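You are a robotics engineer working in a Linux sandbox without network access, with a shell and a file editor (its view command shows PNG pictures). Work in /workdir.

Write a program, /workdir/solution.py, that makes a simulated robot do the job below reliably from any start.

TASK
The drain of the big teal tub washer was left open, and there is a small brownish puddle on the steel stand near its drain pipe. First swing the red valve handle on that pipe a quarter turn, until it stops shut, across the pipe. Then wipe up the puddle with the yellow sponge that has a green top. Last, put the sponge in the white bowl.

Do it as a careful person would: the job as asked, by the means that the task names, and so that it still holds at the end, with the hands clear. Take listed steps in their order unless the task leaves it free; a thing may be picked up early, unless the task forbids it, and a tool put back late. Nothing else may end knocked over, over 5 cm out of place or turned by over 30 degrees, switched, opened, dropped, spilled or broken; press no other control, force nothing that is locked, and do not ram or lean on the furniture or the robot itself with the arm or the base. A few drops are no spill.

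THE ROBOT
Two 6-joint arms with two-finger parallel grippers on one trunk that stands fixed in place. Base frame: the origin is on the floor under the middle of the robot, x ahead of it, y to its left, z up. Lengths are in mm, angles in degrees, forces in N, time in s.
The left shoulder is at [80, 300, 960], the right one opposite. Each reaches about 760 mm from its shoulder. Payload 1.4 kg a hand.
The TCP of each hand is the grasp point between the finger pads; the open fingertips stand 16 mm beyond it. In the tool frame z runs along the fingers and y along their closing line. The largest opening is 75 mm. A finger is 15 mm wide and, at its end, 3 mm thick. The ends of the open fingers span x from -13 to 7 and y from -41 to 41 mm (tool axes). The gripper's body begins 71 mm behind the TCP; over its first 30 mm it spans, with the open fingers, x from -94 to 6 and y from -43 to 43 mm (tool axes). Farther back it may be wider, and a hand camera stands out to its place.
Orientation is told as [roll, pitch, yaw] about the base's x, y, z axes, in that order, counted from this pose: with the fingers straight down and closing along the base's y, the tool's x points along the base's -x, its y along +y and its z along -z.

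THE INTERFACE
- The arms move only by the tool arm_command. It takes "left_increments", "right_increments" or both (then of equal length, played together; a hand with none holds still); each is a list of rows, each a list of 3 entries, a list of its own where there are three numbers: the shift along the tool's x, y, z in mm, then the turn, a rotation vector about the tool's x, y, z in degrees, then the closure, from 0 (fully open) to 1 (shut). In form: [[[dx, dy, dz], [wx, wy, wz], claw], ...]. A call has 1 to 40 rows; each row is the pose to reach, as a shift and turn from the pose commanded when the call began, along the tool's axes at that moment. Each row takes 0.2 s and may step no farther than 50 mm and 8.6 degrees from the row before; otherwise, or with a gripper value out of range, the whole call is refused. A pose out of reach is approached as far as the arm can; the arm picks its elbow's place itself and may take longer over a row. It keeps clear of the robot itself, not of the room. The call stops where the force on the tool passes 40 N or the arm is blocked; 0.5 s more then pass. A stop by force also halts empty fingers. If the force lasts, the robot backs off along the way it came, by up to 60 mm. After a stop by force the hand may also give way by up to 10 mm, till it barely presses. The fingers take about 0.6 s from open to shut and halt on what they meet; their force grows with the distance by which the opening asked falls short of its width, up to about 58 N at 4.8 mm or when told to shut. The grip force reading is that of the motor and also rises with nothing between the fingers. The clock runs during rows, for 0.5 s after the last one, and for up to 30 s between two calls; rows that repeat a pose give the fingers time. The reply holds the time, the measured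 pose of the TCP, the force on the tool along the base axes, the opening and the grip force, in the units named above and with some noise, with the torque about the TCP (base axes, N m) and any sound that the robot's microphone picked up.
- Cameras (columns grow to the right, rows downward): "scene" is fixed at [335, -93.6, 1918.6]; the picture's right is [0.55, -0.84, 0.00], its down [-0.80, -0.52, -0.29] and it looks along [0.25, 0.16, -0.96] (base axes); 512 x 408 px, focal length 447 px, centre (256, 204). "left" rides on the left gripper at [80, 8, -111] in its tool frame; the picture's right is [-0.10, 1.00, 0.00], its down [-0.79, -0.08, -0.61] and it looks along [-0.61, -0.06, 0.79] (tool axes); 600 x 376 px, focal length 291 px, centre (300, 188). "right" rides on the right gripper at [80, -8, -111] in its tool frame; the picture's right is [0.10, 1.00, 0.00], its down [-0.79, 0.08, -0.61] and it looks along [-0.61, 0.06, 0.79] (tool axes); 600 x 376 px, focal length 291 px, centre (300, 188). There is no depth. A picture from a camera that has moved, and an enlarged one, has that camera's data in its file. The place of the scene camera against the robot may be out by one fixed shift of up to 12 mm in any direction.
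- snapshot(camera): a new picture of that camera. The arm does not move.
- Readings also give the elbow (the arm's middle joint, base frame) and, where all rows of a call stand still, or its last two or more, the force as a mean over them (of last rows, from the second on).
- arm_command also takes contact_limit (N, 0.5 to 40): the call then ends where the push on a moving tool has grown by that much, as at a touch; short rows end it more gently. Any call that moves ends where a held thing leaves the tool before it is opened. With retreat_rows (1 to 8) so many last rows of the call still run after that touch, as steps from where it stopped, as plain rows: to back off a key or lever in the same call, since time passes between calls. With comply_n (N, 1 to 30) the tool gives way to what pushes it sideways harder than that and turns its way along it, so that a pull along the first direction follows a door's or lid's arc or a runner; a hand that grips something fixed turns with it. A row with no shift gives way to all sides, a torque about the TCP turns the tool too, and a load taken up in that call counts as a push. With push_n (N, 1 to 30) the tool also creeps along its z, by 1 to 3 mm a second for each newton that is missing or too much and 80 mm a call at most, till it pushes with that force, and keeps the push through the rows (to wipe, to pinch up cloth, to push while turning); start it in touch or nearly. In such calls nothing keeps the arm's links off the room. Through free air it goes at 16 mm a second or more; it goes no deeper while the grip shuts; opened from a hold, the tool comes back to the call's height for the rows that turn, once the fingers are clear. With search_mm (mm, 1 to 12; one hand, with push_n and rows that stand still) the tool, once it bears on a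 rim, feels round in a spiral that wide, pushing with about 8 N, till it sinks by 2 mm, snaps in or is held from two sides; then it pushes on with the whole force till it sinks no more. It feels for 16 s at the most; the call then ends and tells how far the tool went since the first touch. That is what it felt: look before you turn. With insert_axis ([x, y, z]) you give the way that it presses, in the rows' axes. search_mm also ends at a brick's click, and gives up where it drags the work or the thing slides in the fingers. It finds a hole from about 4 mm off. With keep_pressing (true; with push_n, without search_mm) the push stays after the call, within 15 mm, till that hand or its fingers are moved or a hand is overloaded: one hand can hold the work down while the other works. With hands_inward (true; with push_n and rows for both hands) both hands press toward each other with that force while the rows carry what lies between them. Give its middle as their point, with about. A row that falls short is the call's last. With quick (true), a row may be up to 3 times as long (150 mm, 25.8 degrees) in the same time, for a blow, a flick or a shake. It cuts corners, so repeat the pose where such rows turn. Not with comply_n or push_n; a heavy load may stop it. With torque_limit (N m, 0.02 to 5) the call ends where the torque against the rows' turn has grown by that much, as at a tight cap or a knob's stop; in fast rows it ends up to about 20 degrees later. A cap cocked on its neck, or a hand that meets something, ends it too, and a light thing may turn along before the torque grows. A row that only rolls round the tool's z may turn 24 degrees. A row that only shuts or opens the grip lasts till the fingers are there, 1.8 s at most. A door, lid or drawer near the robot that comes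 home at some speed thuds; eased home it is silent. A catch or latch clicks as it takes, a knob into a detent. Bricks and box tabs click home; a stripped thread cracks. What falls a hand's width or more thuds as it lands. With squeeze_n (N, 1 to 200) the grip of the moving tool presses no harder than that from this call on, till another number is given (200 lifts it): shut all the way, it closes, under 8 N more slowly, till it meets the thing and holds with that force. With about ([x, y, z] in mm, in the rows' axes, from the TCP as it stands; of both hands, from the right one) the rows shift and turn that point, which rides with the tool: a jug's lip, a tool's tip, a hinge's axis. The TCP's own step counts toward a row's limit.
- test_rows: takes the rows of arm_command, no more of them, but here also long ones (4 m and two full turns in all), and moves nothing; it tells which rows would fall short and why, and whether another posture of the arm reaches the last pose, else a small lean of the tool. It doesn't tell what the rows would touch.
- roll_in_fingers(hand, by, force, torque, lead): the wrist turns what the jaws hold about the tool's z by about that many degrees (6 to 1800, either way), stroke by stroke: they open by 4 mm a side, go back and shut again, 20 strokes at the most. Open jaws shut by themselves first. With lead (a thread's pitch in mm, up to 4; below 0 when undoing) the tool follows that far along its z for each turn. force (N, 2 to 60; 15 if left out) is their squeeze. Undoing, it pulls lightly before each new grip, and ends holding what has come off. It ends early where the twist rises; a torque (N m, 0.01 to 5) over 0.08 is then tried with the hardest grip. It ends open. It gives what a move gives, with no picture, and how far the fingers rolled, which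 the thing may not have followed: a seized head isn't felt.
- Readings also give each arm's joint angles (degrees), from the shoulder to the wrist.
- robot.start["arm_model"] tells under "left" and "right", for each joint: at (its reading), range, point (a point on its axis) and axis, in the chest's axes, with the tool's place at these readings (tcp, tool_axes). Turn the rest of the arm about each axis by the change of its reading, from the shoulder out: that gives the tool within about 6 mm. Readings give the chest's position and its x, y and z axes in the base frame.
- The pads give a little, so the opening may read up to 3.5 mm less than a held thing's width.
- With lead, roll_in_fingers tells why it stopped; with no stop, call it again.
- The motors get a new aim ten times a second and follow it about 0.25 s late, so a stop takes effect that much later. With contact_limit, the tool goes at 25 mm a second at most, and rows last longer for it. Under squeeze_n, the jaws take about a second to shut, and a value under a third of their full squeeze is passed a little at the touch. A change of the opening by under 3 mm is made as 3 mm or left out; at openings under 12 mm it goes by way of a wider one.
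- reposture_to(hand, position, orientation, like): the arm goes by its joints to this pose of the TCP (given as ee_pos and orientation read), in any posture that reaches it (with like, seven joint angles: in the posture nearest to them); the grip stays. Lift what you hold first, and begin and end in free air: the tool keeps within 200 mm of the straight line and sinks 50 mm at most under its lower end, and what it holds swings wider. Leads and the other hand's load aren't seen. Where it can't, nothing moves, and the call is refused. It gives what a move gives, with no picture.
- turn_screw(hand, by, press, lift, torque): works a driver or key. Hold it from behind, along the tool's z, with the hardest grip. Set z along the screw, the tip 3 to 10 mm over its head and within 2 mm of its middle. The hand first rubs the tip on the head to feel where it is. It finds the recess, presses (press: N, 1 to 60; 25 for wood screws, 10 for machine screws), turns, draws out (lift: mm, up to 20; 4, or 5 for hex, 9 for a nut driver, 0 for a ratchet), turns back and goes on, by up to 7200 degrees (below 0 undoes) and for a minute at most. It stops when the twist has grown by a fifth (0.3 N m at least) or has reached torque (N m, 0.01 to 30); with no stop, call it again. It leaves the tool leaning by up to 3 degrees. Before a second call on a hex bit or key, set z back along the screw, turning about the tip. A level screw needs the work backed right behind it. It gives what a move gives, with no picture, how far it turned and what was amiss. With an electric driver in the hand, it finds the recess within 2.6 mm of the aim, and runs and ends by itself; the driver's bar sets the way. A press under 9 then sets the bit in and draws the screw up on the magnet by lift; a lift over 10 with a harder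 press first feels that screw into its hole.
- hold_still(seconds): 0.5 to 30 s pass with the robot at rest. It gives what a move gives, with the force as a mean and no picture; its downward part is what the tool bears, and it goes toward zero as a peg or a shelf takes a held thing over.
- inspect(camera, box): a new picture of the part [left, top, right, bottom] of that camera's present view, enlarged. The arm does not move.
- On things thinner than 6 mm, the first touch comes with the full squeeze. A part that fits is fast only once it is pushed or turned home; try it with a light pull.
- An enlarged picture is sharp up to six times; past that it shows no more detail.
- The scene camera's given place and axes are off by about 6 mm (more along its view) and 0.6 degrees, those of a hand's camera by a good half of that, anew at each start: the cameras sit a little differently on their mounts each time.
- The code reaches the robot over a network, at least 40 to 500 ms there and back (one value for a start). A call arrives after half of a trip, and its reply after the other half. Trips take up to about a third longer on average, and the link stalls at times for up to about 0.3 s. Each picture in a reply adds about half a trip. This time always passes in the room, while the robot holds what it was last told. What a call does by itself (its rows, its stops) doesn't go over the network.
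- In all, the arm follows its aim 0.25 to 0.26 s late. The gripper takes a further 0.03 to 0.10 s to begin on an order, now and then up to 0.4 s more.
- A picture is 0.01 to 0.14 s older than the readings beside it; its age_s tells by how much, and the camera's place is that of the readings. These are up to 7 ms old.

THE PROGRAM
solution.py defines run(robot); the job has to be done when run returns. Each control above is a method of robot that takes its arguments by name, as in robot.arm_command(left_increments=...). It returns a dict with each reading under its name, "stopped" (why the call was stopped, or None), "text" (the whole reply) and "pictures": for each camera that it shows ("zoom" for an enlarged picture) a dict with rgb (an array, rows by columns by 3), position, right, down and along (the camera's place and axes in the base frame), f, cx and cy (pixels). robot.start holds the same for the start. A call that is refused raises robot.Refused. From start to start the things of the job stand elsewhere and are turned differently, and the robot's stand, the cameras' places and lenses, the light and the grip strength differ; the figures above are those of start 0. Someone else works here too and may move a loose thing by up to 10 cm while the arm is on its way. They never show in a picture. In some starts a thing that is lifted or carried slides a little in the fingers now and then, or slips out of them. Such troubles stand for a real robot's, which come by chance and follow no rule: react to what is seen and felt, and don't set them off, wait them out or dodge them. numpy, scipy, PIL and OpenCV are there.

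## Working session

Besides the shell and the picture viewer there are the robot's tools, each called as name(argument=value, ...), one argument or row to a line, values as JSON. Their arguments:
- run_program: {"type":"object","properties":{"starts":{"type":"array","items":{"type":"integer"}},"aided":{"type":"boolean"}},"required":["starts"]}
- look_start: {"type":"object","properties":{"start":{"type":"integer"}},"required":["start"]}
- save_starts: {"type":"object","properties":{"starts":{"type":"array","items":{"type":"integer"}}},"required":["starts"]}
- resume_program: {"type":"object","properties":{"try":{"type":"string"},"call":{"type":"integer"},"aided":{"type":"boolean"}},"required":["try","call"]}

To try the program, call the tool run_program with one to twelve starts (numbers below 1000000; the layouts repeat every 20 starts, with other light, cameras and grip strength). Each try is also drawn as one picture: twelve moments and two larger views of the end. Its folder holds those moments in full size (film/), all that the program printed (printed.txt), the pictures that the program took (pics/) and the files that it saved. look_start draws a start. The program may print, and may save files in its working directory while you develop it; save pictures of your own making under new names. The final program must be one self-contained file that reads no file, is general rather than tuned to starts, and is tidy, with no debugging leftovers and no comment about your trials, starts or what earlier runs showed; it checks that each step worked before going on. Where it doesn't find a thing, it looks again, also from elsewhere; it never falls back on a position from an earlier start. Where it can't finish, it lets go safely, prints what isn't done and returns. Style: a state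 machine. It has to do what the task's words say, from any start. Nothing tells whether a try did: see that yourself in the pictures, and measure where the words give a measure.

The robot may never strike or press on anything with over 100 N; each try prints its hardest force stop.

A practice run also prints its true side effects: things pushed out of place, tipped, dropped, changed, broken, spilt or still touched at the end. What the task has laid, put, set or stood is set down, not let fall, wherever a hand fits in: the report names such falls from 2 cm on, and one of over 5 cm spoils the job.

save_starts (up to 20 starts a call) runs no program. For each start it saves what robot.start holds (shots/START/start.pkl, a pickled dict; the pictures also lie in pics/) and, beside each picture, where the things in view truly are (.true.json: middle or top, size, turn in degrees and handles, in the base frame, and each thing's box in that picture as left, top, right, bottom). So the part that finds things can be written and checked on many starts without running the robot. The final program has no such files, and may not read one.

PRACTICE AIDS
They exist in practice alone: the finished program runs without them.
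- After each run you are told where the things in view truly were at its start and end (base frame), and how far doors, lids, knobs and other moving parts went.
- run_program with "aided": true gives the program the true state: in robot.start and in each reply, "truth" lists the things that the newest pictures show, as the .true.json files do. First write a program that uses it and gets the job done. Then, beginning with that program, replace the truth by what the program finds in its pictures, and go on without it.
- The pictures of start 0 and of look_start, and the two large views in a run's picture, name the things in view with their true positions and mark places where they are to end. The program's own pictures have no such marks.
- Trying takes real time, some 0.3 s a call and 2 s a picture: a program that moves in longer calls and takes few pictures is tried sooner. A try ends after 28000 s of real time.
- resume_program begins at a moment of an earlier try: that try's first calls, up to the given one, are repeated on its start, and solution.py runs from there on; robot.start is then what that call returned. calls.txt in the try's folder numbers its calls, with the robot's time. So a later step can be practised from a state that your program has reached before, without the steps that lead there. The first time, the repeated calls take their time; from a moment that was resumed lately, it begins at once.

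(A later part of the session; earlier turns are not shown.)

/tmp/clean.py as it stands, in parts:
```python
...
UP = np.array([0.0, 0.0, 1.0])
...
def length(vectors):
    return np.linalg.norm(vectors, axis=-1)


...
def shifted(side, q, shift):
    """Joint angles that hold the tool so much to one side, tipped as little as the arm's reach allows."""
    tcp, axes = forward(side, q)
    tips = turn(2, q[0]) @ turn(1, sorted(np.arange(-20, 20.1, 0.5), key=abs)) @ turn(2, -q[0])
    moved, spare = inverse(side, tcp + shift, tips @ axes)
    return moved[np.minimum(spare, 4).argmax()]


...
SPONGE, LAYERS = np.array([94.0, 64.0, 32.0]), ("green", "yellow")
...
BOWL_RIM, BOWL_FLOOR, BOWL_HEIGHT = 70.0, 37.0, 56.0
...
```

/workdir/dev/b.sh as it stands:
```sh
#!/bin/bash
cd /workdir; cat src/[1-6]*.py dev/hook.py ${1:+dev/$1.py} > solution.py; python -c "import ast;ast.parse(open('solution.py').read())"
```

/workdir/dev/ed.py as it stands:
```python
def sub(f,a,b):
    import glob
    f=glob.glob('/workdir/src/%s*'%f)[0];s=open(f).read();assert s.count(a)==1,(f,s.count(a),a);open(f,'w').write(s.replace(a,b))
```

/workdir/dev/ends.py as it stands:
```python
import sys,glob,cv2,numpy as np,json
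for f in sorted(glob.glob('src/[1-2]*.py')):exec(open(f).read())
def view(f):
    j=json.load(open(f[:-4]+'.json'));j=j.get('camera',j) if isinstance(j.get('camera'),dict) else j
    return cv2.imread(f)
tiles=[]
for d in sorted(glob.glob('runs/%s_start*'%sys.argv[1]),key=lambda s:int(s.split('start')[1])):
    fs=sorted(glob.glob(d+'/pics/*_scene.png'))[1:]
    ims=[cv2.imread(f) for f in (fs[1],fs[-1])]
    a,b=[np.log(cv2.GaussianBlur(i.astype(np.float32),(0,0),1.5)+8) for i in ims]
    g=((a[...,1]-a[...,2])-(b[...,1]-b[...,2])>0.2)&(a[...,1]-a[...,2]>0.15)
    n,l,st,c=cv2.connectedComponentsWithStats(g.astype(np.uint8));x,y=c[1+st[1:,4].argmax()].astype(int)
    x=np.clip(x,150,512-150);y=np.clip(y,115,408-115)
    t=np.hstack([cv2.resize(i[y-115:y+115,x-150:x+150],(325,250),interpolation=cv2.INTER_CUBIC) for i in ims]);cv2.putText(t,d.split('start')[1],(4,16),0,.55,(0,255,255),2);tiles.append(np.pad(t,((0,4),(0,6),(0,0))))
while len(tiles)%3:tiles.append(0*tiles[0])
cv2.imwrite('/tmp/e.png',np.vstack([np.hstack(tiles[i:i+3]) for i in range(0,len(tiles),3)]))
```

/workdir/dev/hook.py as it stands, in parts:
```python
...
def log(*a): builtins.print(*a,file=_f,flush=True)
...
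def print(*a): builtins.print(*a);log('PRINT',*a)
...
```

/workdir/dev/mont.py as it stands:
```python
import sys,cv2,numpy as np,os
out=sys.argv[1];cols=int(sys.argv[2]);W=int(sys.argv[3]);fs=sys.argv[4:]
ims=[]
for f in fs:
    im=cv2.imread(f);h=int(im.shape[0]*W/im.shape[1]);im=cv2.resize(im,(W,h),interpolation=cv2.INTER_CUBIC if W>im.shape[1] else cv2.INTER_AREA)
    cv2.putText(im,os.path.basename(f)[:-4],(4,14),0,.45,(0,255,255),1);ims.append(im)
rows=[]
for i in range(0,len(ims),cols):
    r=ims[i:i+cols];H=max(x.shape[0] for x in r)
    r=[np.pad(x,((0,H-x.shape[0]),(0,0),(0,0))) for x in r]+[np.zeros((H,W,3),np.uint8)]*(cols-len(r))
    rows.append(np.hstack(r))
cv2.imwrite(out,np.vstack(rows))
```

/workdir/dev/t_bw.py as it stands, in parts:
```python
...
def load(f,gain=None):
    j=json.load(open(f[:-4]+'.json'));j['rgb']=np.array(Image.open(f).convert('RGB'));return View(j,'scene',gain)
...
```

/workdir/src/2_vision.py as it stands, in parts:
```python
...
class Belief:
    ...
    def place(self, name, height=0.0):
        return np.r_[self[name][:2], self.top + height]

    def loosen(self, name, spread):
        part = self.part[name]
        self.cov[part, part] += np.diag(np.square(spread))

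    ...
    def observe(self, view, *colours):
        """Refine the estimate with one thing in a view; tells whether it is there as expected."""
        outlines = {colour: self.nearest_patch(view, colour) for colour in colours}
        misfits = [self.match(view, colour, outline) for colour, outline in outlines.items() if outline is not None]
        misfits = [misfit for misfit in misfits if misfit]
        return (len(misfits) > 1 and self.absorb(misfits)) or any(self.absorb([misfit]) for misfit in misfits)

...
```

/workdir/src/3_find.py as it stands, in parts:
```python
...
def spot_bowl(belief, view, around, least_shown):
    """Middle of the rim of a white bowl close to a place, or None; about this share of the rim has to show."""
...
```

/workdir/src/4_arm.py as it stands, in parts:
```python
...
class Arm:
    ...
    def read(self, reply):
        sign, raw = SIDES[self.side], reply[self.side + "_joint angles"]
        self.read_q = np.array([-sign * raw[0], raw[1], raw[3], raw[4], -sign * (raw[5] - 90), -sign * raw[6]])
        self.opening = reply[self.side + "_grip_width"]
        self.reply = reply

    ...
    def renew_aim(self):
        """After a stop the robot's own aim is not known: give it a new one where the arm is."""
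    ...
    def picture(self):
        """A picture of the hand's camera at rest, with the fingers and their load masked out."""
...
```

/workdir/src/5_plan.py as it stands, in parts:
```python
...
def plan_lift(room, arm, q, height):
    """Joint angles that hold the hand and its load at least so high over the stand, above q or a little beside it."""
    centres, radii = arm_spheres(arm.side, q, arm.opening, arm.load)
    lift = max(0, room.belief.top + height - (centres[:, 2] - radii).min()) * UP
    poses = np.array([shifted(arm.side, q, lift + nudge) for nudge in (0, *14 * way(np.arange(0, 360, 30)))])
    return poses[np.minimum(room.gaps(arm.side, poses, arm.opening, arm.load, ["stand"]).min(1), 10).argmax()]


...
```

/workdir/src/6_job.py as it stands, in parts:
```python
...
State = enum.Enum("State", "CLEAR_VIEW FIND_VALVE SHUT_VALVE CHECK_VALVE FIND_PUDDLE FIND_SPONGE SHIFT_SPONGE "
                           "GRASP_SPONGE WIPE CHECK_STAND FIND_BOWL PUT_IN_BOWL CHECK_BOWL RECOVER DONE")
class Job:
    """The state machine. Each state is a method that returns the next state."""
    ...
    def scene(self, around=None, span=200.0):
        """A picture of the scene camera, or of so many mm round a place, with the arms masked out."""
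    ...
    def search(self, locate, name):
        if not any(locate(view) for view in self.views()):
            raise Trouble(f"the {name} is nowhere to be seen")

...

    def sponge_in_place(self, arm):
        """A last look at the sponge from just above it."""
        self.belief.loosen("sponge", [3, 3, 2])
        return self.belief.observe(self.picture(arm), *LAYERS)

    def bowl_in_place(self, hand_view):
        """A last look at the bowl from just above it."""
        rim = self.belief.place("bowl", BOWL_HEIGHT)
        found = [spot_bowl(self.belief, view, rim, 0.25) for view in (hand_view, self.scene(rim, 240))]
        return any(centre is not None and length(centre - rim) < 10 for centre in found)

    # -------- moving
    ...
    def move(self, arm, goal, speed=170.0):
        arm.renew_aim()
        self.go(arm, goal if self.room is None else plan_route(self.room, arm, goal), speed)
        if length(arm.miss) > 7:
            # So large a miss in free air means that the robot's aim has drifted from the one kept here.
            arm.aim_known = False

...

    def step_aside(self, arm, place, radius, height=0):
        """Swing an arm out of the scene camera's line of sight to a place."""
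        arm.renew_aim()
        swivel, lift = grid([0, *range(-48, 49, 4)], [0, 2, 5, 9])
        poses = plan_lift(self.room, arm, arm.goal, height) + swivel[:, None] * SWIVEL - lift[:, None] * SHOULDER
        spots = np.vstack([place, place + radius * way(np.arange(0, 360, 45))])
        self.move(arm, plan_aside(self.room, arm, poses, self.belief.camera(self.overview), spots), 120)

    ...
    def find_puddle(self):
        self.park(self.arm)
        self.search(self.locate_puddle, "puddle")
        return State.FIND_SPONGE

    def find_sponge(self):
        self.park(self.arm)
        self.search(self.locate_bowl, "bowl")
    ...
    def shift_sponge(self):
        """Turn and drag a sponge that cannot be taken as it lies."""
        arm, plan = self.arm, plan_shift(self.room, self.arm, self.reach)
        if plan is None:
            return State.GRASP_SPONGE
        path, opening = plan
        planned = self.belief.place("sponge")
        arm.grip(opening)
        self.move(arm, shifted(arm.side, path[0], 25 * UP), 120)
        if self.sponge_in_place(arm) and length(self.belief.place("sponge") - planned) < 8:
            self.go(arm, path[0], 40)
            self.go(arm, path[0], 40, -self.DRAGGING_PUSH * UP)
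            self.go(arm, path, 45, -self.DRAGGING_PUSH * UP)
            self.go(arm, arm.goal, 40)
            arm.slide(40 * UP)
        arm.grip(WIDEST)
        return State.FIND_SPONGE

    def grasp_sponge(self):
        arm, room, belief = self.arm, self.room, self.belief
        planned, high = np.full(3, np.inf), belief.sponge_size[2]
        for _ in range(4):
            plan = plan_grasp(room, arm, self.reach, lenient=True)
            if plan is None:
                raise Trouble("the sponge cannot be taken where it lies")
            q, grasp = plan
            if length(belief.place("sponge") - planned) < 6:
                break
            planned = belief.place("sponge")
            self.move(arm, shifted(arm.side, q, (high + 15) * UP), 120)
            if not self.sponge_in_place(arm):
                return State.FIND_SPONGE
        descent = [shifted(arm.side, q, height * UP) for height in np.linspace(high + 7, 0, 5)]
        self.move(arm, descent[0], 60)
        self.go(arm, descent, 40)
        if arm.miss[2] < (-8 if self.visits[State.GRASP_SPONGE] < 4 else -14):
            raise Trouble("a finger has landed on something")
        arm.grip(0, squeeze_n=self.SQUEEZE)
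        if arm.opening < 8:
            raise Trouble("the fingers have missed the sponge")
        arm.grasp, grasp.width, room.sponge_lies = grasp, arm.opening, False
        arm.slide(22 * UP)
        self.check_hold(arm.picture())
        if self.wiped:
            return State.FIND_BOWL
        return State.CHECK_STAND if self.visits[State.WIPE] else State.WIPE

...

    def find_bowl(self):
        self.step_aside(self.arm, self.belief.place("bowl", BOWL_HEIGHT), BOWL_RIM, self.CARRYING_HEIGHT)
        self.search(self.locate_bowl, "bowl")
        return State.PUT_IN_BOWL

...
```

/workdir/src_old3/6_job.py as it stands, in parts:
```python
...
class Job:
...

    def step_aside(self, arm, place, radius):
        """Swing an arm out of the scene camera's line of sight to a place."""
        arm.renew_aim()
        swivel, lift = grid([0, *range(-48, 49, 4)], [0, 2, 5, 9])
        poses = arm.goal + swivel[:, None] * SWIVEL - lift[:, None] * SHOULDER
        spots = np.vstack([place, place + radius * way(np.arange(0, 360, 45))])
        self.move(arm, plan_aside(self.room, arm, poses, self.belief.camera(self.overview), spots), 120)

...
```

```bash
cd /workdir && python - <<'E'
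exec(open('dev/ed.py').read())
sub(6,'''    def sponge_in_place(self, arm):
        """A last look at the sponge from just above it."""
        self.belief.loosen("sponge", [3, 3, 2])
        return self.belief.observe(self.picture(arm), *LAYERS)

    def bowl_in_place(self, hand_view):
        """A last look at the bowl from just above it."""
        rim = self.belief.place("bowl", BOWL_HEIGHT)
        found = [spot_bowl(self.belief, view, rim, 0.25) for view in (hand_view, self.scene(rim, 240))]
        return any(centre is not None and length(centre - rim) < 10 for centre in found)
''','''    def bowl_in_place(self, *hand_views):
        """Whether the scene camera, past the arm, or a hand's picture shows the bowl where it was."""
        rim = self.belief.place("bowl", BOWL_HEIGHT)
        found = [spot_bowl(self.belief, view, rim, 0.25) for view in (*hand_views, self.scene(rim, 240))]
        return any(centre is not None and length(centre - rim) < 10 for centre in found)

    def look_for_bowl(self):
        self.step_aside(self.arm, self.belief.place("bowl", BOWL_HEIGHT), BOWL_RIM, self.CARRYING_HEIGHT)
        self.search(self.locate_bowl, "bowl")

    def hover(self, q):
        """Go to a pose just above the sponge for a last look; tells whether it and the bowl are still in place."""
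        belief, bowl = self.belief, self.belief.place("bowl")
        self.move(self.arm, q, 120)
        if not self.bowl_in_place():
            self.look_for_bowl()
            if length(belief.place("bowl") - bowl) > 10:
                return False
            self.move(self.arm, q, 120)
        belief.loosen("sponge", [3, 3, 2])
        return belief.observe(self.picture(self.arm), *LAYERS)
''')
sub(6,'''            return State.FIND_SPONGE
        lenient = self''','''            return State.FIND_SPONGE
        if not self.bowl_in_place():
            self.look_for_bowl()
        lenient = self''')
sub(6,'''        self.move(arm, shifted(arm.side, path[0], 25 * UP), 120)
        if self.sponge_in_place(arm) and length(self.belief.place("sponge") - planned) < 8:
''','''        if self.hover(shifted(arm.side, path[0], 25 * UP)) and length(self.belief.place("sponge") - planned) < 8:
''')
sub(6,'''            self.move(arm, shifted(arm.side, q, (high + 15) * UP), 120)
            if not self.sponge_in_place(arm):
''','''            if not self.hover(shifted(arm.side, q, (high + 15) * UP)):
''')
sub(6,'''    def find_bowl(self):
        self.step_aside(self.arm, self.belief.place("bowl", BOWL_HEIGHT), BOWL_RIM, self.CARRYING_HEIGHT)
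        self.search(self.locate_bowl, "bowl")
''','''    def find_bowl(self):
        self.look_for_bowl()
''')
E
grep -n sponge_in_place src/*.py dev/*.py; dev/b.sh; awk 'length>120' src/*.py | grep -v DEV; cat dev/sum.py
```

```text
dev/e14.py:15:_sip=Job.sponge_in_place
dev/e14.py:21:Job.sponge_in_place=sip
dev/e16.py:10:    q,g=plan_grasp(room,arm,self.reach,True);self.move(arm,shifted(arm.side,q,45*UP),120);self.sponge_in_place(arm)
dev/e17.py:2:_sip=Job.sponge_in_place
dev/e17.py:7:        self.sponge_in_place=lambda arm:True if self.visits[State.GRASP_SPONGE]==1 else _sip(self,arm)
dev/e17.py:9:Job.sponge_in_place=sip
import sys,re,glob
for run in sorted(sum([glob.glob('runs/%s*'%a) for a in sys.argv[1:]],[]),key=lambda r:(r.split('_')[0],int(r.split('start')[1]))):
    try:L=open(run+'/log.txt').read().split('\n')
    except Exception:continue
    st=[l.split()[1] for l in L if l.startswith('==')];ab={'CLEAR_VIEW':'','FIND_VALVE':'fv','SHUT_VALVE':'SV','CHECK_VALVE':'','FIND_PUDDLE':'','FIND_SPONGE':'fs','SHIFT_SPONGE':'SH','GRASP_SPONGE':'G','WIPE':'W','CHECK_STAND':'','FIND_BOWL':'','PUT_IN_BOWL':'P','CHECK_BOWL':'cb','RECOVER':'REC'}
    w=[];s=''
    for l in L:
        if l.startswith('=='):s=l.split()[1]
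        m=re.search(r' w([\d.]+)/',l)
        if m and s in('GRASP_SPONGE','WIPE','CHECK_STAND','FIND_BOWL','PUT_IN_BOWL','RECOVER') and float(m.group(1))<70 and (not w or abs(w[-1]-float(m.group(1)))>3):w.append(float(m.group(1)))
    print(run[5:],' '.join(filter(None,[ab.get(x,x) for x in st])),'| h',[l.split()[1] for l in L if l.startswith('   handle')],'| w',w,'|',[l[6:70] for l in L if l.startswith('PRINT') and 'All done' not in l],[l[6:110] for l in L if l.startswith('   !!')][:3])
```

```bash
cd /workdir && python - <<'E'
exec(open('dev/ed.py').read())
sub(6,'''    def look_for_bowl(self):
        self.step_aside(self.arm, self.belief.place("bowl", BOWL_HEIGHT), BOWL_RIM, self.CARRYING_HEIGHT)
''','''    def look_for_bowl(self):
        """Lift the hand clear of the bowl, wherever that now stands, swing it aside and find the bowl anew."""
        self.arm.renew_aim()
        self.move(self.arm, plan_lift(self.room, self.arm, self.arm.goal, self.CARRYING_HEIGHT), 100)
        self.step_aside(self.arm, self.belief.place("bowl", BOWL_HEIGHT), BOWL_RIM)
''')
sub(6,'''    def step_aside(self, arm, place, radius, height=0):''','''    def step_aside(self, arm, place, radius):''')
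sub(6,'''        poses = plan_lift(self.room, arm, arm.goal, height) + swivel''','''        poses = arm.goal + swivel''')
E
dev/b.sh; awk 'length>120' src/*.py | grep -v DEV
```

```text
(no output)
```

run_program(
  starts=[5918,7017,7101,7202,7303,7404,7505,7606,7707,7808],
  aided=false,
)

```text
start 5918: the program ran to its end; ended at 178 s after 106 calls; force stops 0; side effects: none; picture: runs/037_start5918/film.png
truly, at the start (base frame, mm): washer drain valve middle [623.0, -130.0, 919.0], turned to 90.0 degrees (shut 0.0, open 90.0); sponge middle [698.0, 227.0, 878.0]; enamel bowl middle [516.0, 334.0, 890.0], turned 157.0 degrees; steel beaker middle [540.0, 550.0, 912.0], turned -180.0 degrees; blue flannel middle [583.0, -622.0, 865.0], its own corners [[483.0, -518.0, 865.0], [477.0, -715.0, 865.0], [676.0, -722.0, 865.0], [681.0, -525.0, 865.0]], 100% lying open
truly, at the end (base frame, mm): washer drain valve middle [610.0, -143.0, 919.0], turned to -0.0 degrees (shut 0.0, open 90.0); sponge middle [516.0, 335.0, 896.0]; enamel bowl middle [520.0, 335.0, 890.0], turned 157.0 degrees; steel beaker middle [540.0, 550.0, 912.0], turned -180.0 degrees; blue flannel middle [583.0, -622.0, 865.0], its own corners [[483.0, -518.0, 865.0], [477.0, -715.0, 865.0], [676.0, -722.0, 865.0], [681.0, -525.0, 865.0]], 100% lying open
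truly, parts that move: washer drain valve turns from 0 (shut) to 90 (open) degrees: 90 at the start, -0 to 90 on the way, -0 at the end; washer lid turns from 0 (shut) to 92 (open) degrees: -0 at the start, -0 to -0 on the way, -0 at the end; washer crank turns from 0 (shut) to 360 (open) degrees: 0 at the start, 0 to 0 on the way, 0 at the end; steriliser door turns from 0 (shut) to 105 (open) degrees: 0 at the start, 0 to 0 on the way, 0 at the end; steriliser key slides from 0 (shut) to 3 (open) mm: -0 at the start, -0 to -0 on the way, -0 at the end; backflush valve turns from 0 (shut) to 90 (open) degrees: -0 at the start, -0 to -0 on the way, -0 at the end; filter pump slides from 0 (shut) to 60 (open) mm: -0 at the start, -0 to -0 on the way, -0 at the end
All done.

start 7017: the program ran to its end; ended at 180 s after 103 calls; force stops 0; side effects: none; picture: runs/037_start7017/film.png
truly, at the start (base frame, mm): washer drain valve middle [723.0, -180.0, 919.0], turned to 90.0 degrees (shut 0.0, open 90.0); sponge middle [730.0, 104.0, 878.0]; enamel bowl middle [622.0, 243.0, 890.0], turned 161.0 degrees; steel beaker middle [640.0, 500.0, 912.0], turned -180.0 degrees
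truly, at the end (base frame, mm): washer drain valve middle [710.0, -193.0, 919.0], turned to -0.0 degrees (shut 0.0, open 90.0); sponge middle [618.0, 244.0, 896.0]; enamel bowl middle [622.0, 243.0, 890.0], turned 161.0 degrees; steel beaker middle [640.0, 500.0, 912.0], turned -180.0 degrees
truly, parts that move: washer drain valve turns from 0 (shut) to 90 (open) degrees: 90 at the start, -0 to 90 on the way, -0 at the end; washer lid turns from 0 (shut) to 92 (open) degrees: -0 at the start, -0 to -0 on the way, -0 at the end; washer crank turns from 0 (shut) to 360 (open) degrees: 0 at the start, 0 to 0 on the way, 0 at the end; steriliser door turns from 0 (shut) to 105 (open) degrees: 0 at the start, 0 to 0 on the way, 0 at the end; steriliser key slides from 0 (shut) to 3 (open) mm: -0 at the start, -0 to -0 on the way, -0 at the end
All done.

start 7101: the program ran to its end; ended at 157 s after 97 calls; force stops 0; side effects: none; picture: runs/037_start7101/film.png
truly, at the start (base frame, mm): washer drain valve middle [455.0, -568.0, 919.0], turned to 90.0 degrees (shut 0.0, open 90.0); sponge middle [583.0, -314.0, 878.0]; enamel bowl middle [797.0, -261.0, 890.0], turned 105.0 degrees; washer lid middle [514.0, -797.0, 1139.0], turned to -0.0 degrees (shut 0.0, open 92.0)
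truly, at the end (base frame, mm): washer drain valve middle [436.0, -568.0, 919.0], turned to -0.0 degrees (shut 0.0, open 90.0); sponge middle [796.0, -257.0, 895.0]; enamel bowl middle [796.0, -261.0, 890.0], turned 103.0 degrees; washer lid middle [514.0, -797.0, 1139.0], turned to -0.0 degrees (shut 0.0, open 92.0)
truly, parts that move: washer drain valve turns from 0 (shut) to 90 (open) degrees: 90 at the start, -0 to 90 on the way, -0 at the end; washer lid turns from 0 (shut) to 92 (open) degrees: -0 at the start, -0 to -0 on the way, -0 at the end; steriliser door turns from 0 (shut) to 105 (open) degrees: 0 at the start, 0 to 0 on the way, 0 at the end; steriliser key slides from 0 (shut) to 3 (open) mm: -0 at the start, -0 to -0 on the way, -0 at the end; backflush valve turns from 0 (shut) to 90 (open) degrees: -0 at the start, -0 to -0 on the way, -0 at the end; filter pump slides from 0 (shut) to 60 (open) mm: -0 at the start, -0 to -0 on the way, -0 at the end
All done.

start 7202: the program ran to its end; ended at 152 s after 103 calls; force stops 0; side effects: none; picture: runs/037_start7202/film.png
truly, at the start (base frame, mm): washer drain valve middle [673.0, -80.0, 919.0], turned to 90.0 degrees (shut 0.0, open 90.0); sponge middle [617.0, 246.0, 878.0]; enamel bowl middle [672.0, 446.0, 890.0], turned 149.0 degrees; blue flannel middle [633.0, -572.0, 865.0], its own corners [[533.0, -468.0, 865.0], [527.0, -665.0, 865.0], [726.0, -672.0, 865.0], [731.0, -475.0, 865.0]], 100% lying open; steel beaker middle [590.0, 600.0, 912.0], turned -180.0 degrees; steriliser door middle [834.0, 345.0, 987.0], turned to 0.0 degrees (shut 0.0, open 105.0)
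truly, at the end (base frame, mm): washer drain valve middle [660.0, -93.0, 919.0], turned to -0.0 degrees (shut 0.0, open 90.0); sponge middle [674.0, 444.0, 894.0]; enamel bowl middle [672.0, 446.0, 890.0], turned 149.0 degrees; steel beaker middle [590.0, 600.0, 912.0], turned -180.0 degrees; blue flannel middle [633.0, -572.0, 865.0], its own corners [[533.0, -468.0, 865.0], [527.0, -665.0, 865.0], [726.0, -672.0, 865.0], [731.0, -475.0, 865.0]], 100% lying open; steel beaker middle [590.0, 730.0, 912.0], turned -90.0 degrees
truly, parts that move: washer drain valve turns from 0 (shut) to 90 (open) degrees: 90 at the start, -0 to 90 on the way, -0 at the end; steriliser door turns from 0 (shut) to 105 (open) degrees: 0 at the start, 0 to 0 on the way, 0 at the end; washer lid turns from 0 (shut) to 92 (open) degrees: -0 at the start, -0 to -0 on the way, -0 at the end; washer crank turns from 0 (shut) to 360 (open) degrees: 0 at the start, 0 to 0 on the way, 0 at the end; steriliser key slides from 0 (shut) to 3 (open) mm: -0 at the start, -0 to -0 on the way, -0 at the end; backflush valve turns from 0 (shut) to 90 (open) degrees: -0 at the start, -0 to -0 on the way, -0 at the end; filter pump slides from 0 (shut) to 60 (open) mm: -0 at the start, -0 to -0 on the way, -0 at the end
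All done.

start 7303: the program ran to its end; ended at 165 s after 103 calls; force stops 0; side effects: none; picture: runs/037_start7303/film.png
truly, at the start (base frame, mm): washer drain valve middle [723.0, -180.0, 919.0], turned to 90.0 degrees (shut 0.0, open 90.0); sponge middle [628.0, 84.0, 878.0]; enamel bowl middle [810.0, 204.0, 890.0], turned -89.0 degrees; steel beaker middle [640.0, 500.0, 912.0], turned -180.0 degrees; steel beaker middle [640.0, 630.0, 912.0], turned -90.0 degrees
truly, at the end (base frame, mm): washer drain valve middle [710.0, -193.0, 919.0], turned to -0.0 degrees (shut 0.0, open 90.0); sponge middle [801.0, 201.0, 895.0]; enamel bowl middle [803.0, 202.0, 890.0], turned -78.0 degrees; steel beaker middle [640.0, 500.0, 912.0], turned -180.0 degrees; steel beaker middle [640.0, 630.0, 912.0], turned -90.0 degrees
truly, parts that move: washer drain valve turns from 0 (shut) to 90 (open) degrees: 90 at the start, -0 to 90 on the way, -0 at the end; washer lid turns from 0 (shut) to 92 (open) degrees: -0 at the start, -0 to -0 on the way, -0 at the end; washer crank turns from 0 (shut) to 360 (open) degrees: 0 at the start, 0 to 0 on the way, 0 at the end; steriliser door turns from 0 (shut) to 105 (open) degrees: 0 at the start, 0 to 0 on the way, 0 at the end; steriliser key slides from 0 (shut) to 3 (open) mm: -0 at the start, -0 to -0 on the way, -0 at the end; backflush valve turns from 0 (shut) to 90 (open) degrees: -0 at the start, -0 to -0 on the way, -0 at the end; filter pump slides from 0 (shut) to 60 (open) mm: -0 at the start, -0 to -0 on the way, -0 at the end
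All done.

start 7404: the program ran to its end; ended at 194 s after 128 calls; force stops 0; side effects: none; picture: runs/037_start7404/film.png
truly, at the start (base frame, mm): washer drain valve middle [723.0, -80.0, 919.0], turned to 90.0 degrees (shut 0.0, open 90.0); sponge middle [584.0, 156.0, 878.0]; enamel bowl middle [790.0, 362.0, 890.0], turned 169.0 degrees; steel beaker middle [640.0, 600.0, 912.0], turned -180.0 degrees; blue flannel middle [683.0, -572.0, 865.0], its own corners [[583.0, -468.0, 865.0], [577.0, -665.0, 865.0], [776.0, -672.0, 865.0], [781.0, -475.0, 865.0]], 100% lying open
truly, at the end (base frame, mm): washer drain valve middle [710.0, -93.0, 919.0], turned to 0.0 degrees (shut 0.0, open 90.0); sponge middle [784.0, 359.0, 895.0]; enamel bowl middle [787.0, 362.0, 890.0], turned 168.0 degrees; steel beaker middle [640.0, 600.0, 912.0], turned -180.0 degrees; blue flannel middle [683.0, -572.0, 865.0], its own corners [[583.0, -468.0, 865.0], [577.0, -665.0, 865.0], [776.0, -672.0, 865.0], [781.0, -475.0, 865.0]], 100% lying open
truly, parts that move: washer drain valve turns from 0 (shut) to 90 (open) degrees: 90 at the start, -0 to 90 on the way, 0 at the end; washer lid turns from 0 (shut) to 92 (open) degrees: -0 at the start, -0 to -0 on the way, -0 at the end; washer crank turns from 0 (shut) to 360 (open) degrees: 0 at the start, 0 to 0 on the way, 0 at the end; steriliser door turns from 0 (shut) to 105 (open) degrees: 0 at the start, 0 to 0 on the way, 0 at the end; steriliser key slides from 0 (shut) to 3 (open) mm: -0 at the start, -0 to -0 on the way, -0 at the end; backflush valve turns from 0 (shut) to 90 (open) degrees: -0 at the start, -0 to -0 on the way, -0 at the end; filter pump slides from 0 (shut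) to 60 (open) mm: -0 at the start, -0 to -0 on the way, -0 at the end
All done.

start 7505: the program ran to its end; ended at 206 s after 125 calls; force stops 0; side effects: none; picture: runs/037_start7505/film.png
truly, at the start (base frame, mm): washer drain valve middle [723.0, -130.0, 919.0], turned to 90.0 degrees (shut 0.0, open 90.0); sponge middle [788.0, 101.0, 878.0]; enamel bowl middle [635.0, 188.0, 890.0], turned 104.0 degrees; steel beaker middle [640.0, 550.0, 912.0], turned -180.0 degrees; blue flannel middle [683.0, -622.0, 865.0], its own corners [[583.0, -518.0, 865.0], [577.0, -715.0, 865.0], [776.0, -722.0, 865.0], [781.0, -525.0, 865.0]], 100% lying open
truly, at the end (base frame, mm): washer drain valve middle [710.0, -143.0, 919.0], turned to -0.0 degrees (shut 0.0, open 90.0); sponge middle [634.0, 186.0, 894.0]; enamel bowl middle [636.0, 188.0, 890.0], turned 104.0 degrees; steel beaker middle [640.0, 550.0, 912.0], turned -180.0 degrees
truly, parts that move: washer drain valve turns from 0 (shut) to 90 (open) degrees: 90 at the start, -0 to 90 on the way, -0 at the end; washer lid turns from 0 (shut) to 92 (open) degrees: -0 at the start, -0 to -0 on the way, -0 at the end; washer crank turns from 0 (shut) to 360 (open) degrees: 0 at the start, 0 to 0 on the way, 0 at the end; steriliser door turns from 0 (shut) to 105 (open) degrees: 0 at the start, 0 to 0 on the way, 0 at the end; steriliser key slides from 0 (shut) to 3 (open) mm: -0 at the start, -0 to -0 on the way, -0 at the end
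All done.

start 7606: the program ran to its end; ended at 171 s after 96 calls; force stops 0; side effects: none; picture: runs/037_start7606/film.png
truly, at the start (base frame, mm): washer drain valve middle [568.0, 384.0, 919.0], turned to 90.0 degrees (shut 0.0, open 90.0); sponge middle [361.0, 564.0, 878.0]; enamel bowl middle [168.0, 730.0, 890.0], turned 24.0 degrees; steel beaker middle [28.0, 806.0, 912.0], turned -135.0 degrees; steriliser door middle [381.0, 798.0, 987.0], turned to 0.0 degrees (shut 0.0, open 105.0); washing tablet middle [516.0, 658.0, 869.0], turned -45.0 degrees; steel beaker middle [-64.0, 898.0, 912.0], turned -45.0 degrees; washing tablet middle [559.0, 700.0, 869.0], turned -45.0 degrees
truly, at the end (base frame, mm): washer drain valve middle [568.0, 366.0, 919.0], turned to -0.0 degrees (shut 0.0, open 90.0); sponge middle [170.0, 728.0, 895.0]; enamel bowl middle [169.0, 731.0, 890.0], turned 24.0 degrees; washing tablet middle [516.0, 658.0, 869.0], turned -45.0 degrees
truly, parts that move: washer drain valve turns from 0 (shut) to 90 (open) degrees: 90 at the start, -0 to 90 on the way, -0 at the end; steriliser door turns from 0 (shut) to 105 (open) degrees: 0 at the start, 0 to 0 on the way, 0 at the end; steriliser key slides from 0 (shut) to 3 (open) mm: -0 at the start, -0 to -0 on the way, -0 at the end; washer lid turns from 0 (shut) to 92 (open) degrees: -0 at the start, -0 to -0 on the way, -0 at the end; washer crank turns from 0 (shut) to 360 (open) degrees: 0 at the start, 0 to 0 on the way, 0 at the end; backflush valve turns from 0 (shut) to 90 (open) degrees: -0 at the start, -0 to -0 on the way, -0 at the end
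All done.

start 7707: the program ran to its end; ended at 183 s after 124 calls; force stops 0; side effects: none; picture: runs/037_start7707/film.png
truly, at the start (base frame, mm): washer drain valve middle [623.0, -180.0, 919.0], turned to 90.0 degrees (shut 0.0, open 90.0); sponge middle [643.0, 79.0, 878.0]; enamel bowl middle [645.0, 278.0, 890.0], turned 86.0 degrees; steel beaker middle [540.0, 500.0, 912.0], turned -180.0 degrees; steriliser door middle [784.0, 245.0, 987.0], turned to 0.0 degrees (shut 0.0, open 105.0); blue flannel middle [583.0, -672.0, 865.0], its own corners [[483.0, -568.0, 865.0], [477.0, -765.0, 865.0], [676.0, -772.0, 865.0], [681.0, -575.0, 865.0]], 100% lying open
truly, at the end (base frame, mm): washer drain valve middle [610.0, -193.0, 919.0], turned to -0.0 degrees (shut 0.0, open 90.0); sponge middle [644.0, 278.0, 894.0]; enamel bowl middle [647.0, 278.0, 890.0], turned 86.0 degrees; steel beaker middle [540.0, 500.0, 912.0], turned -180.0 degrees; blue flannel middle [583.0, -672.0, 865.0], its own corners [[483.0, -568.0, 865.0], [477.0, -765.0, 865.0], [676.0, -772.0, 865.0], [681.0, -575.0, 865.0]], 100% lying open
truly, parts that move: washer drain valve turns from 0 (shut) to 90 (open) degrees: 90 at the start, -0 to 90 on the way, -0 at the end; steriliser door turns from 0 (shut) to 105 (open) degrees: 0 at the start, 0 to 0 on the way, 0 at the end; washer lid turns from 0 (shut) to 92 (open) degrees: -0 at the start, -0 to -0 on the way, -0 at the end; washer crank turns from 0 (shut) to 360 (open) degrees: 0 at the start, 0 to 0 on the way, 0 at the end; steriliser key slides from 0 (shut) to 3 (open) mm: -0 at the start, -0 to -0 on the way, -0 at the end; backflush valve turns from 0 (shut) to 90 (open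) degrees: -0 at the start, -0 to -0 on the way, -0 at the end
All done.

start 7808: the program ran to its end; ended at 193 s after 122 calls; force stops 0; side effects: none; picture: runs/037_start7808/film.png
truly, at the start (base frame, mm): washer drain valve middle [673.0, -130.0, 919.0], turned to 90.0 degrees (shut 0.0, open 90.0); sponge middle [601.0, 148.0, 878.0]; enamel bowl middle [641.0, 391.0, 890.0], turned -123.0 degrees; steel beaker middle [590.0, 550.0, 912.0], turned -180.0 degrees; blue flannel middle [633.0, -622.0, 865.0], its own corners [[533.0, -518.0, 865.0], [527.0, -715.0, 865.0], [726.0, -722.0, 865.0], [731.0, -525.0, 865.0]], 100% lying open; steriliser door middle [834.0, 295.0, 987.0], turned to 0.0 degrees (shut 0.0, open 105.0)
truly, at the end (base frame, mm): washer drain valve middle [660.0, -143.0, 919.0], turned to -0.0 degrees (shut 0.0, open 90.0); sponge middle [642.0, 392.0, 894.0]; enamel bowl middle [643.0, 391.0, 890.0], turned -123.0 degrees; steel beaker middle [590.0, 550.0, 912.0], turned -180.0 degrees; blue flannel middle [633.0, -622.0, 865.0], its own corners [[533.0, -518.0, 865.0], [527.0, -715.0, 865.0], [726.0, -722.0, 865.0], [731.0, -525.0, 865.0]], 100% lying open
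truly, parts that move: washer drain valve turns from 0 (shut) to 90 (open) degrees: 90 at the start, -0 to 90 on the way, -0 at the end; steriliser door turns from 0 (shut) to 105 (open) degrees: 0 at the start, 0 to 0 on the way, 0 at the end; washer lid turns from 0 (shut) to 92 (open) degrees: -0 at the start, -0 to -0 on the way, -0 at the end; washer crank turns from 0 (shut) to 360 (open) degrees: 0 at the start, 0 to 0 on the way, 0 at the end; steriliser key slides from 0 (shut) to 3 (open) mm: -0 at the start, -0 to -0 on the way, -0 at the end; backflush valve turns from 0 (shut) to 90 (open) degrees: -0 at the start, -0 to -0 on the way, -0 at the end; filter pump slides from 0 (shut) to 60 (open) mm: -0 at the start, -0 to -0 on the way, -0 at the end
GRASP_SPONGE: a finger has landed on something
All done.
```

```bash
cd /workdir && ls runs/037_start5918/pics | grep png | tr '\n' ' '; ls runs/037_start5918/film; python dev/sum.py 037; python - <<'E'
import json,glob,numpy as np
for r in('036','037'):
  for f in sorted(glob.glob(f'runs/{r}_start5918/pics/*_left.json'))[:8]:
    j=json.load(open(f));print(f,np.round(j['position']),np.round(j['along'],2))
E
```

```text
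000_left.png 000_right.png 000_scene.png 009_scene.png 010_zoom.png 011_scene.png 012_zoom.png 013_zoom.png 014_zoom.png 018_right.png 022_right.png 026_right.png 031_right.png 061_right.png 063_scene.png 064_zoom.png 065_scene.png 066_zoom.png 067_scene.png 068_zoom.png 072_left.png 076_left.png 080_left.png 083_left.png 084_zoom.png 088_zoom.png 090_left.png 098_left.png 102_left.png 112_zoom.png 115_scene.png 116_zoom.png 119_left.png 120_zoom.png 127_scene.png 128_zoom.png 129_zoom.png 00_0s.png
01_12s.png
02_26s.png
03_37s.png
04_55s.png
05_72s.png
06_84s.png
07_96s.png
08_114s.png
09_129s.png
10_157s.png
11_178s.png
037_start5918 fv SV fs G W P cb | h ['-90.2'] | w [34.7] | [] ['right stopped in row 3 (right hand): the arm was blocked (hand on something outside); the commanded pose']
037_start7017 fv SV fs G W P cb | h ['-90.3'] | w [35.3] | [] []
037_start7101 fv SV fs G W P cb | h ['-89.9'] | w [34.9] | [] []
037_start7202 fv SV fs G W P cb | h ['-91.0'] | w [35.1] | [] []
037_start7303 fv SV fs G W P cb | h ['-88.4'] | w [35.1] | [] []
037_start7404 fv SV fs SH fs G W P cb | h ['-91.3'] | w [32.8] | [] []
037_start7505 fv SV fs SH fs G W P cb | h ['-91.8'] | w [39.2] | [] []
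037_start7606 fv SV fs G W P cb | h ['-89.8'] | w [37.4] | [] ['left None ["left hand out of reach, approached as far as the arm can: row 1 (row 1: the arm can\'t take t']
037_start7707 fv SV fs SH fs G W P cb | h ['-89.6'] | w [34.0] | [] []
037_start7808 fv SV fs G REC fs G W P cb | h ['-91.4'] | w [32.0] | ['GRASP_SPONGE: a finger has landed on something'] []
runs/036_start5918/pics/000_left.json [225. 306. 997.] [ 0.61 -0.06 -0.79]
runs/036_start5918/pics/068_left.json [ 328.   59. 1148.] [ 0.86 -0.49 -0.14]
runs/036_start5918/pics/072_left.json [ 365.   33. 1069.] [ 0.73 -0.68 -0.09]
runs/036_start5918/pics/076_left.json [ 439.  325. 1075.] [ 0.93 -0.28 -0.21]
runs/036_start5918/pics/079_left.json [ 480.  221. 1008.] [ 0.97 -0.06 -0.23]
runs/036_start5918/pics/083_left.json [560. 253. 946.] [ 0.98 -0.17 -0.07]
runs/036_start5918/pics/091_left.json [563. 254. 919.] [ 0.98 -0.17 -0.06]
runs/036_start5918/pics/107_left.json [ 437.  267. 1098.] [ 0.94 -0.14 -0.3 ]
runs/037_start5918/pics/000_left.json [225. 306. 997.] [ 0.61 -0.06 -0.79]
runs/037_start5918/pics/072_left.json [ 329.   59. 1147.] [ 0.86 -0.49 -0.14]
runs/037_start5918/pics/076_left.json [ 363.   32. 1068.] [ 0.73 -0.68 -0.1 ]
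runs/037_start5918/pics/080_left.json [ 438.  326. 1073.] [ 0.93 -0.29 -0.23]
runs/037_start5918/pics/083_left.json [ 478.  220. 1009.] [ 0.97 -0.06 -0.24]
runs/037_start5918/pics/090_left.json [564. 253. 947.] [ 0.98 -0.16 -0.06]
runs/037_start5918/pics/098_left.json [564. 254. 921.] [ 0.98 -0.17 -0.06]
runs/037_start5918/pics/102_left.json [429.  71. 917.] [ 0.84 -0.53 -0.06]
```

```bash
cd /workdir && python dev/mont.py /tmp/m.png 3 600 runs/036_start5918/pics/{076,079,083}_left.png runs/037_start5918/pics/{080,083,090}_left.png runs/036_start5918/film/05_85s.png runs/036_start5918/film/06_104s.png runs/036_start5918/film/07_131s.png; grep -n -B6 -A8 'out of reach' runs/037_start7606/log.txt | cut -c1-330; grep -n -B14 -A8 'PRINT GRASP' runs/037_start7808/log.txt | cut -c1-200
```

```text
49-   l t58 [583.5 357.9 923.1] h-9 t26 miss [-0.2 -1.3 -1.1] F [-6.  3. -0.] w14.8/15 
50-   l t60 [576.7 350.9 922.8] h-25 t24 miss [ 0.4 -0.6 -1.4] F [1. 4. 0.] w15.4/25 
51-   l t62 [576.  350.2 923.2] h-25 t24 miss [-0.3 -1.2 -1.1] F [8. 6. 0.] w15.4/25 
52-   l t63 [575.3 348.9 922.5] h-26 t24 miss [-0.9 -2.5 -1.7] F [ 7.  8. -0.] w15.4/25 
53-   l t65 [574.8 348.5 922.7] h-26 t24 miss [-1.4 -2.9 -1.6] F [15. 12.  3.] w15.4/25 
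54-   l t67 [578.7 352.8 923.6] h-23 t25 miss [3.8 4.3 0.9] F [-3.  0.  0.] w14.8/20 
55:   !! left None ["left hand out of reach, approached as far as the arm can: row 1 (row 1: the arm can't take that pose from this posture; short by 0.0 mm and 3.0 degrees)"]
56-   l t69 [578.8 353.9 924.5] h-22 t25 miss [0. 0. 0.] F [-1.  0. -1.] w36.5/0 
57-   l t72 [566.4 359.  962.5] h-22 t25 miss [-0.8  0.4  4.7] F [-1. -0. -2.] w36.5/0 
58-   l t74 [561.6 360.9 994.6] h-22 t25 miss [ 0.3 -0.1 -1.8] F [-2. -1. -0.] w36.5/0 
59-   l t76 [561.6 360.9 994.6] h-22 t25 miss [ 0.3 -0.1 -1.8] F [-5. -2. -1.] w75.0/0 
60-== CHECK_VALVE t 76.0
61-   l t79 [ 513.8  367.3 1023.8] h8 t25 miss [-0.6 -0.   0.4] F [7. 0. 2.] w75.0/0 
62-   pic 11 check_valve_left
63-   obs 11 red True [0.2 1.2] [560.9 374.1 -44.7] top 861.2
99-   obs 21 green True [0.2 0.1] [604.7 143.1 101.5] top 860.2
100-   pic 22 find_sponge_scene
101-   bowl 22 [645.3 386.  916.2] asked [644.9 385.6 916.2] (0.84, array([190.6, 188.3, 184.4], dtype=float32), np.float32(189.48389), np.float64(1.0))
102-   plan_grasp 0.0s (array([ -0. ,   0. , -21.1]), array([-6.5, 60.9, 42.2, 56.8, 46.8, 63.3]))
103-== GRASP_SPONGE t 90.2
104-   plan_grasp 0.0s (array([ -0. ,   0. , -21.1]), array([-6.5, 60.9, 42.2, 56.8, 46.8, 63.3]))
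105-   l t96 [604.5 143.  927.1] h-77 t50 miss [-0.2 -0.2 -1.2] F [-4.  1. -0.] w75.0/0 
106-   pic 23 grasp_sponge_scene
107-   bowl 23 [645.3 386.  916.2] asked [644.9 385.6 916.2] (0.83, array([186.3, 185.1, 182.8], dtype=float32), np.float32(185.96277), np.float64(1.0))
108-   pic 24 grasp_sponge_left
109-   obs 24 green True [0.3 0.2] [605.1 144.  101.5] top 860.3
110-   plan_grasp 0.0s (array([ -0. ,   0. , -21.1]), array([-6.4, 61. , 42. , 56.9, 46.8, 63.3]))
111-   l t99 [605.2 143.  918.4] h-78 t50 miss [ 0.1 -1.  -2.1] F [ 2. -0.  1.] w75.0/0 
112-   l t101 [607.3 143.5 890.9] h-78 t50 miss [ 2.2 -0.5  9.4] F [11. -2.  2.] w75.0/0 
113:PRINT GRASP_SPONGE: a finger has landed on something
114-== RECOVER t 101.2
115-   l t103 [607.2 142.5 890.9] h-78 t50 miss [-0.1 -1.   0. ] F [-4.  0. -0.] w75.0/0 
116-   l t105 [604.1 157.7 948.4] h-76 t51 miss [-0.1 -0.9  4.8] F [11. -1.  2.] w75.0/0 
117-   l t106 [604.3 158.6 948.4] h-76 t51 miss [0.2 0.1 4.8] F [ 4. -1. -0.] w75.0/0 
118-   l t113 [ 310.5  415.4 1029.8] h25 t46 miss [ 0.1 -1.3  4. ] F [3. 1. 2.] w75.0/0 
119-== FIND_SPONGE t 112.8
120-   pic 25 find_sponge_scene
121-   pic 26 find_sponge_scene
```

View /tmp/m.png

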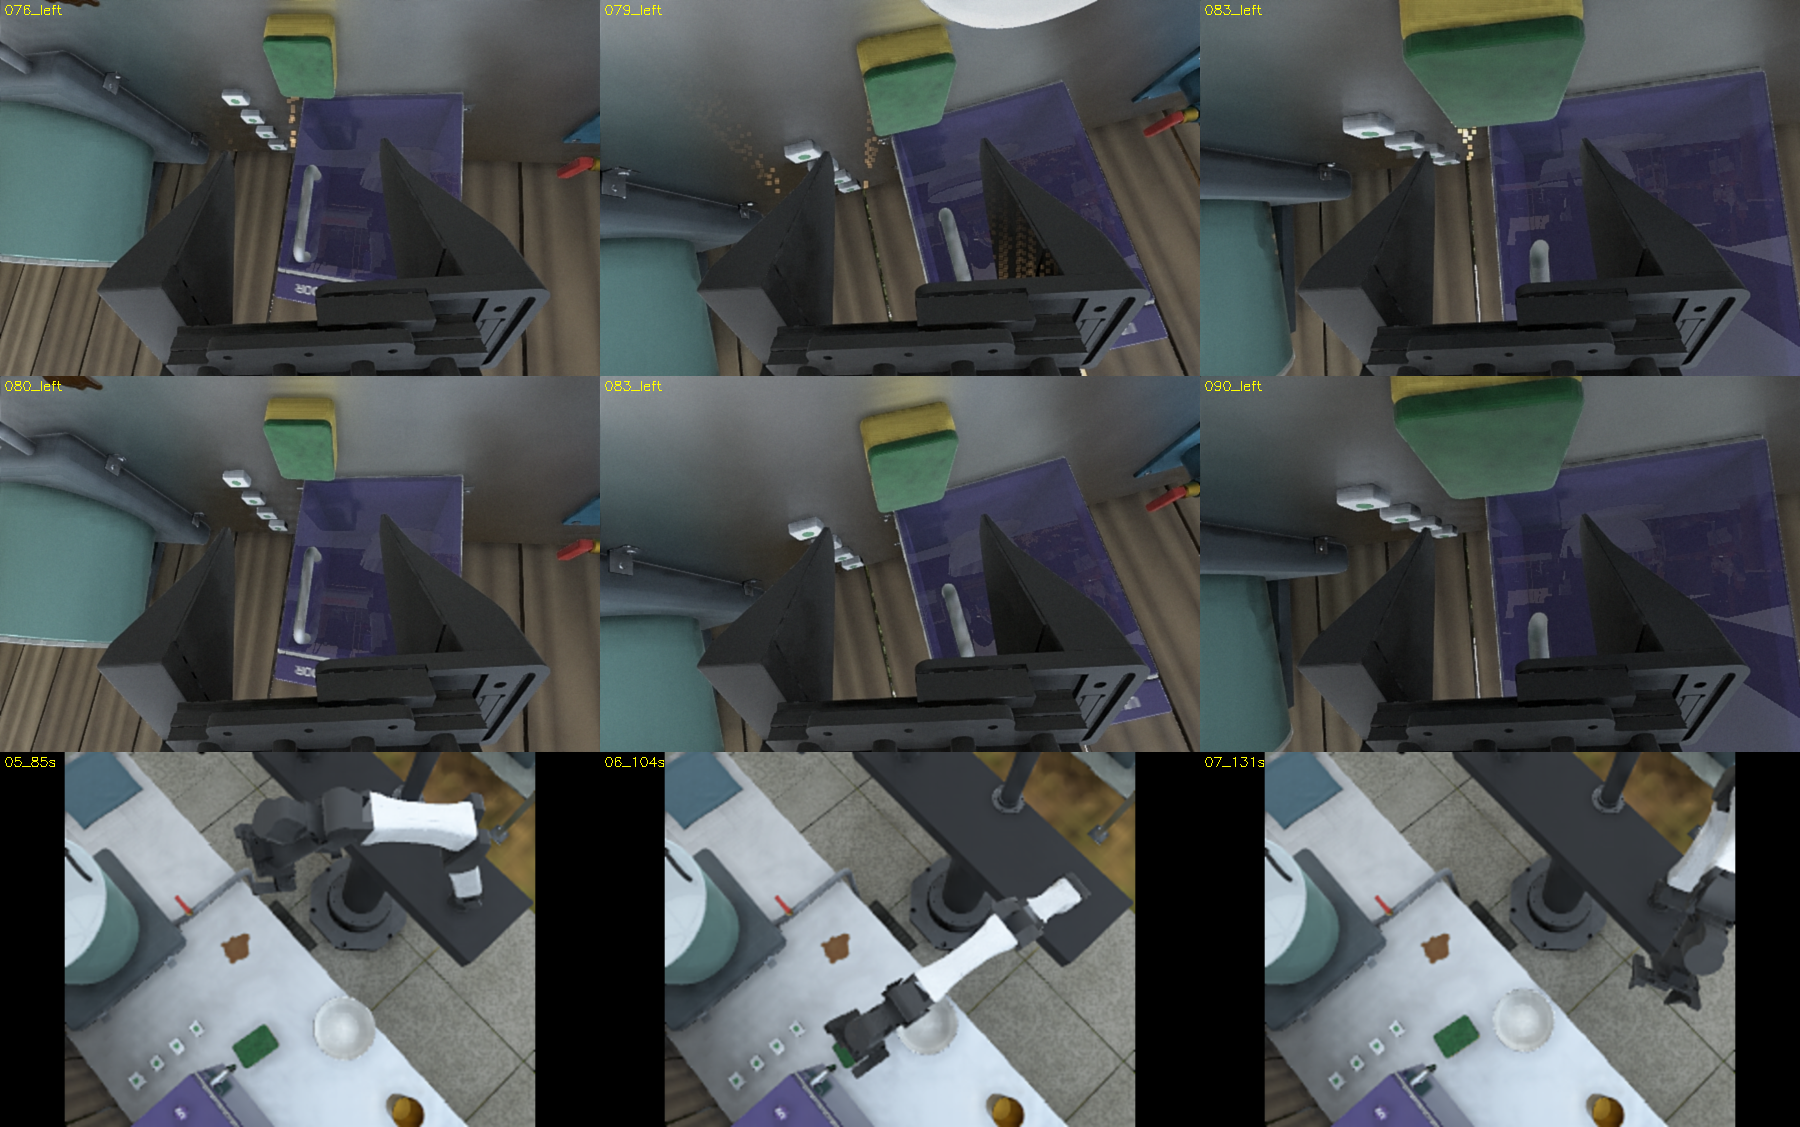

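```bash
cd /workdir && for d in runs/037_*; do echo -n "${d#*start}: "; awk '/^==/{s=$2} /^   bowl/ && (s=="GRASP_SPONGE"||s=="SHIFT_SPONGE"||s=="PUT_IN_BOWL"){match($0,/\([0-9.]+, array/); a=substr($0,RSTART+1,4); match($0,/float64\([0-9.]+/); printf "%s:%s/%s%s ", substr(s,1,1), a, substr($0,RSTART+8,RLENGTH-8), ($3=="None"?"(None)":"")}' $d/log.txt; echo; done; python dev/ends.py 037
cat > dev/e20.py <<'E'

# corrupt the bowl's estimate after the study and at the first hover; pretend it is hidden at the second hover
_hv=Job.hover;_st=Job.study;_bp=Job.bowl_in_place;_cnt=collections.Counter()
def _away(self):
    d=self.belief['bowl']-self.belief['sponge'][:2];self.belief['bowl'][:]+=45*d/length(d);log('INJECT bowl estimate moved')
def st(self,arm,name,v):
    r=_st(self,arm,name,v)
    if name=='sponge':
        _cnt['s']+=1
        if _cnt['s']==1:_away(self)
    return r
def hv(self,q):
    _cnt['h']+=1
    if _cnt['h']==1:_away(self)
    if _cnt['h']==2:_cnt['hide']=1
    r=_hv(self,q);log('INJECT hover ->',r);return r
def bp(self,*v):
    r=_bp(self,*v)
    if _cnt['hide']:_cnt['hide']=0;r=False
    log('INJECT in place',r);return r
Job.hover=hv;Job.study=st;Job.bowl_in_place=bp
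E
dev/b.sh e20
```

```text
5918: G:0.75/0.68 P:0.81/0.26 P:0.79/0.25 
7017: G:0.75/0.78 P:0.78/0.48 P:0.85/0.35 
7101: G:0.72/1.0 P:0.43/0.66 P:0.75/0.04 
7202: G:0.76/1.0 P:0.74/0.32 P:0.77/0.48 
7303: G:0.66/1.0 P:0.81/1.0 P:0.58/0.67 
7404: S:0.81/1.0 G:0.81/0.83 P:0.53/1.0 P:0.75/0.36 
7505: S:0.82/0.46 G:0.8,/1.0 P:0.81/0.47 P:0.8,/0.25 
7606: G:0.59/0.84 P:0.59/0.32 P:0.75/0.54 
7707: S:0.81/1.0 G:0.81/1.0 P:0.86/0.34 P:0.77/0.25 
7808: G:0.83/1.0 G:0.84/1.0 P:0.78/0.38 P:0.54/0.08 
```

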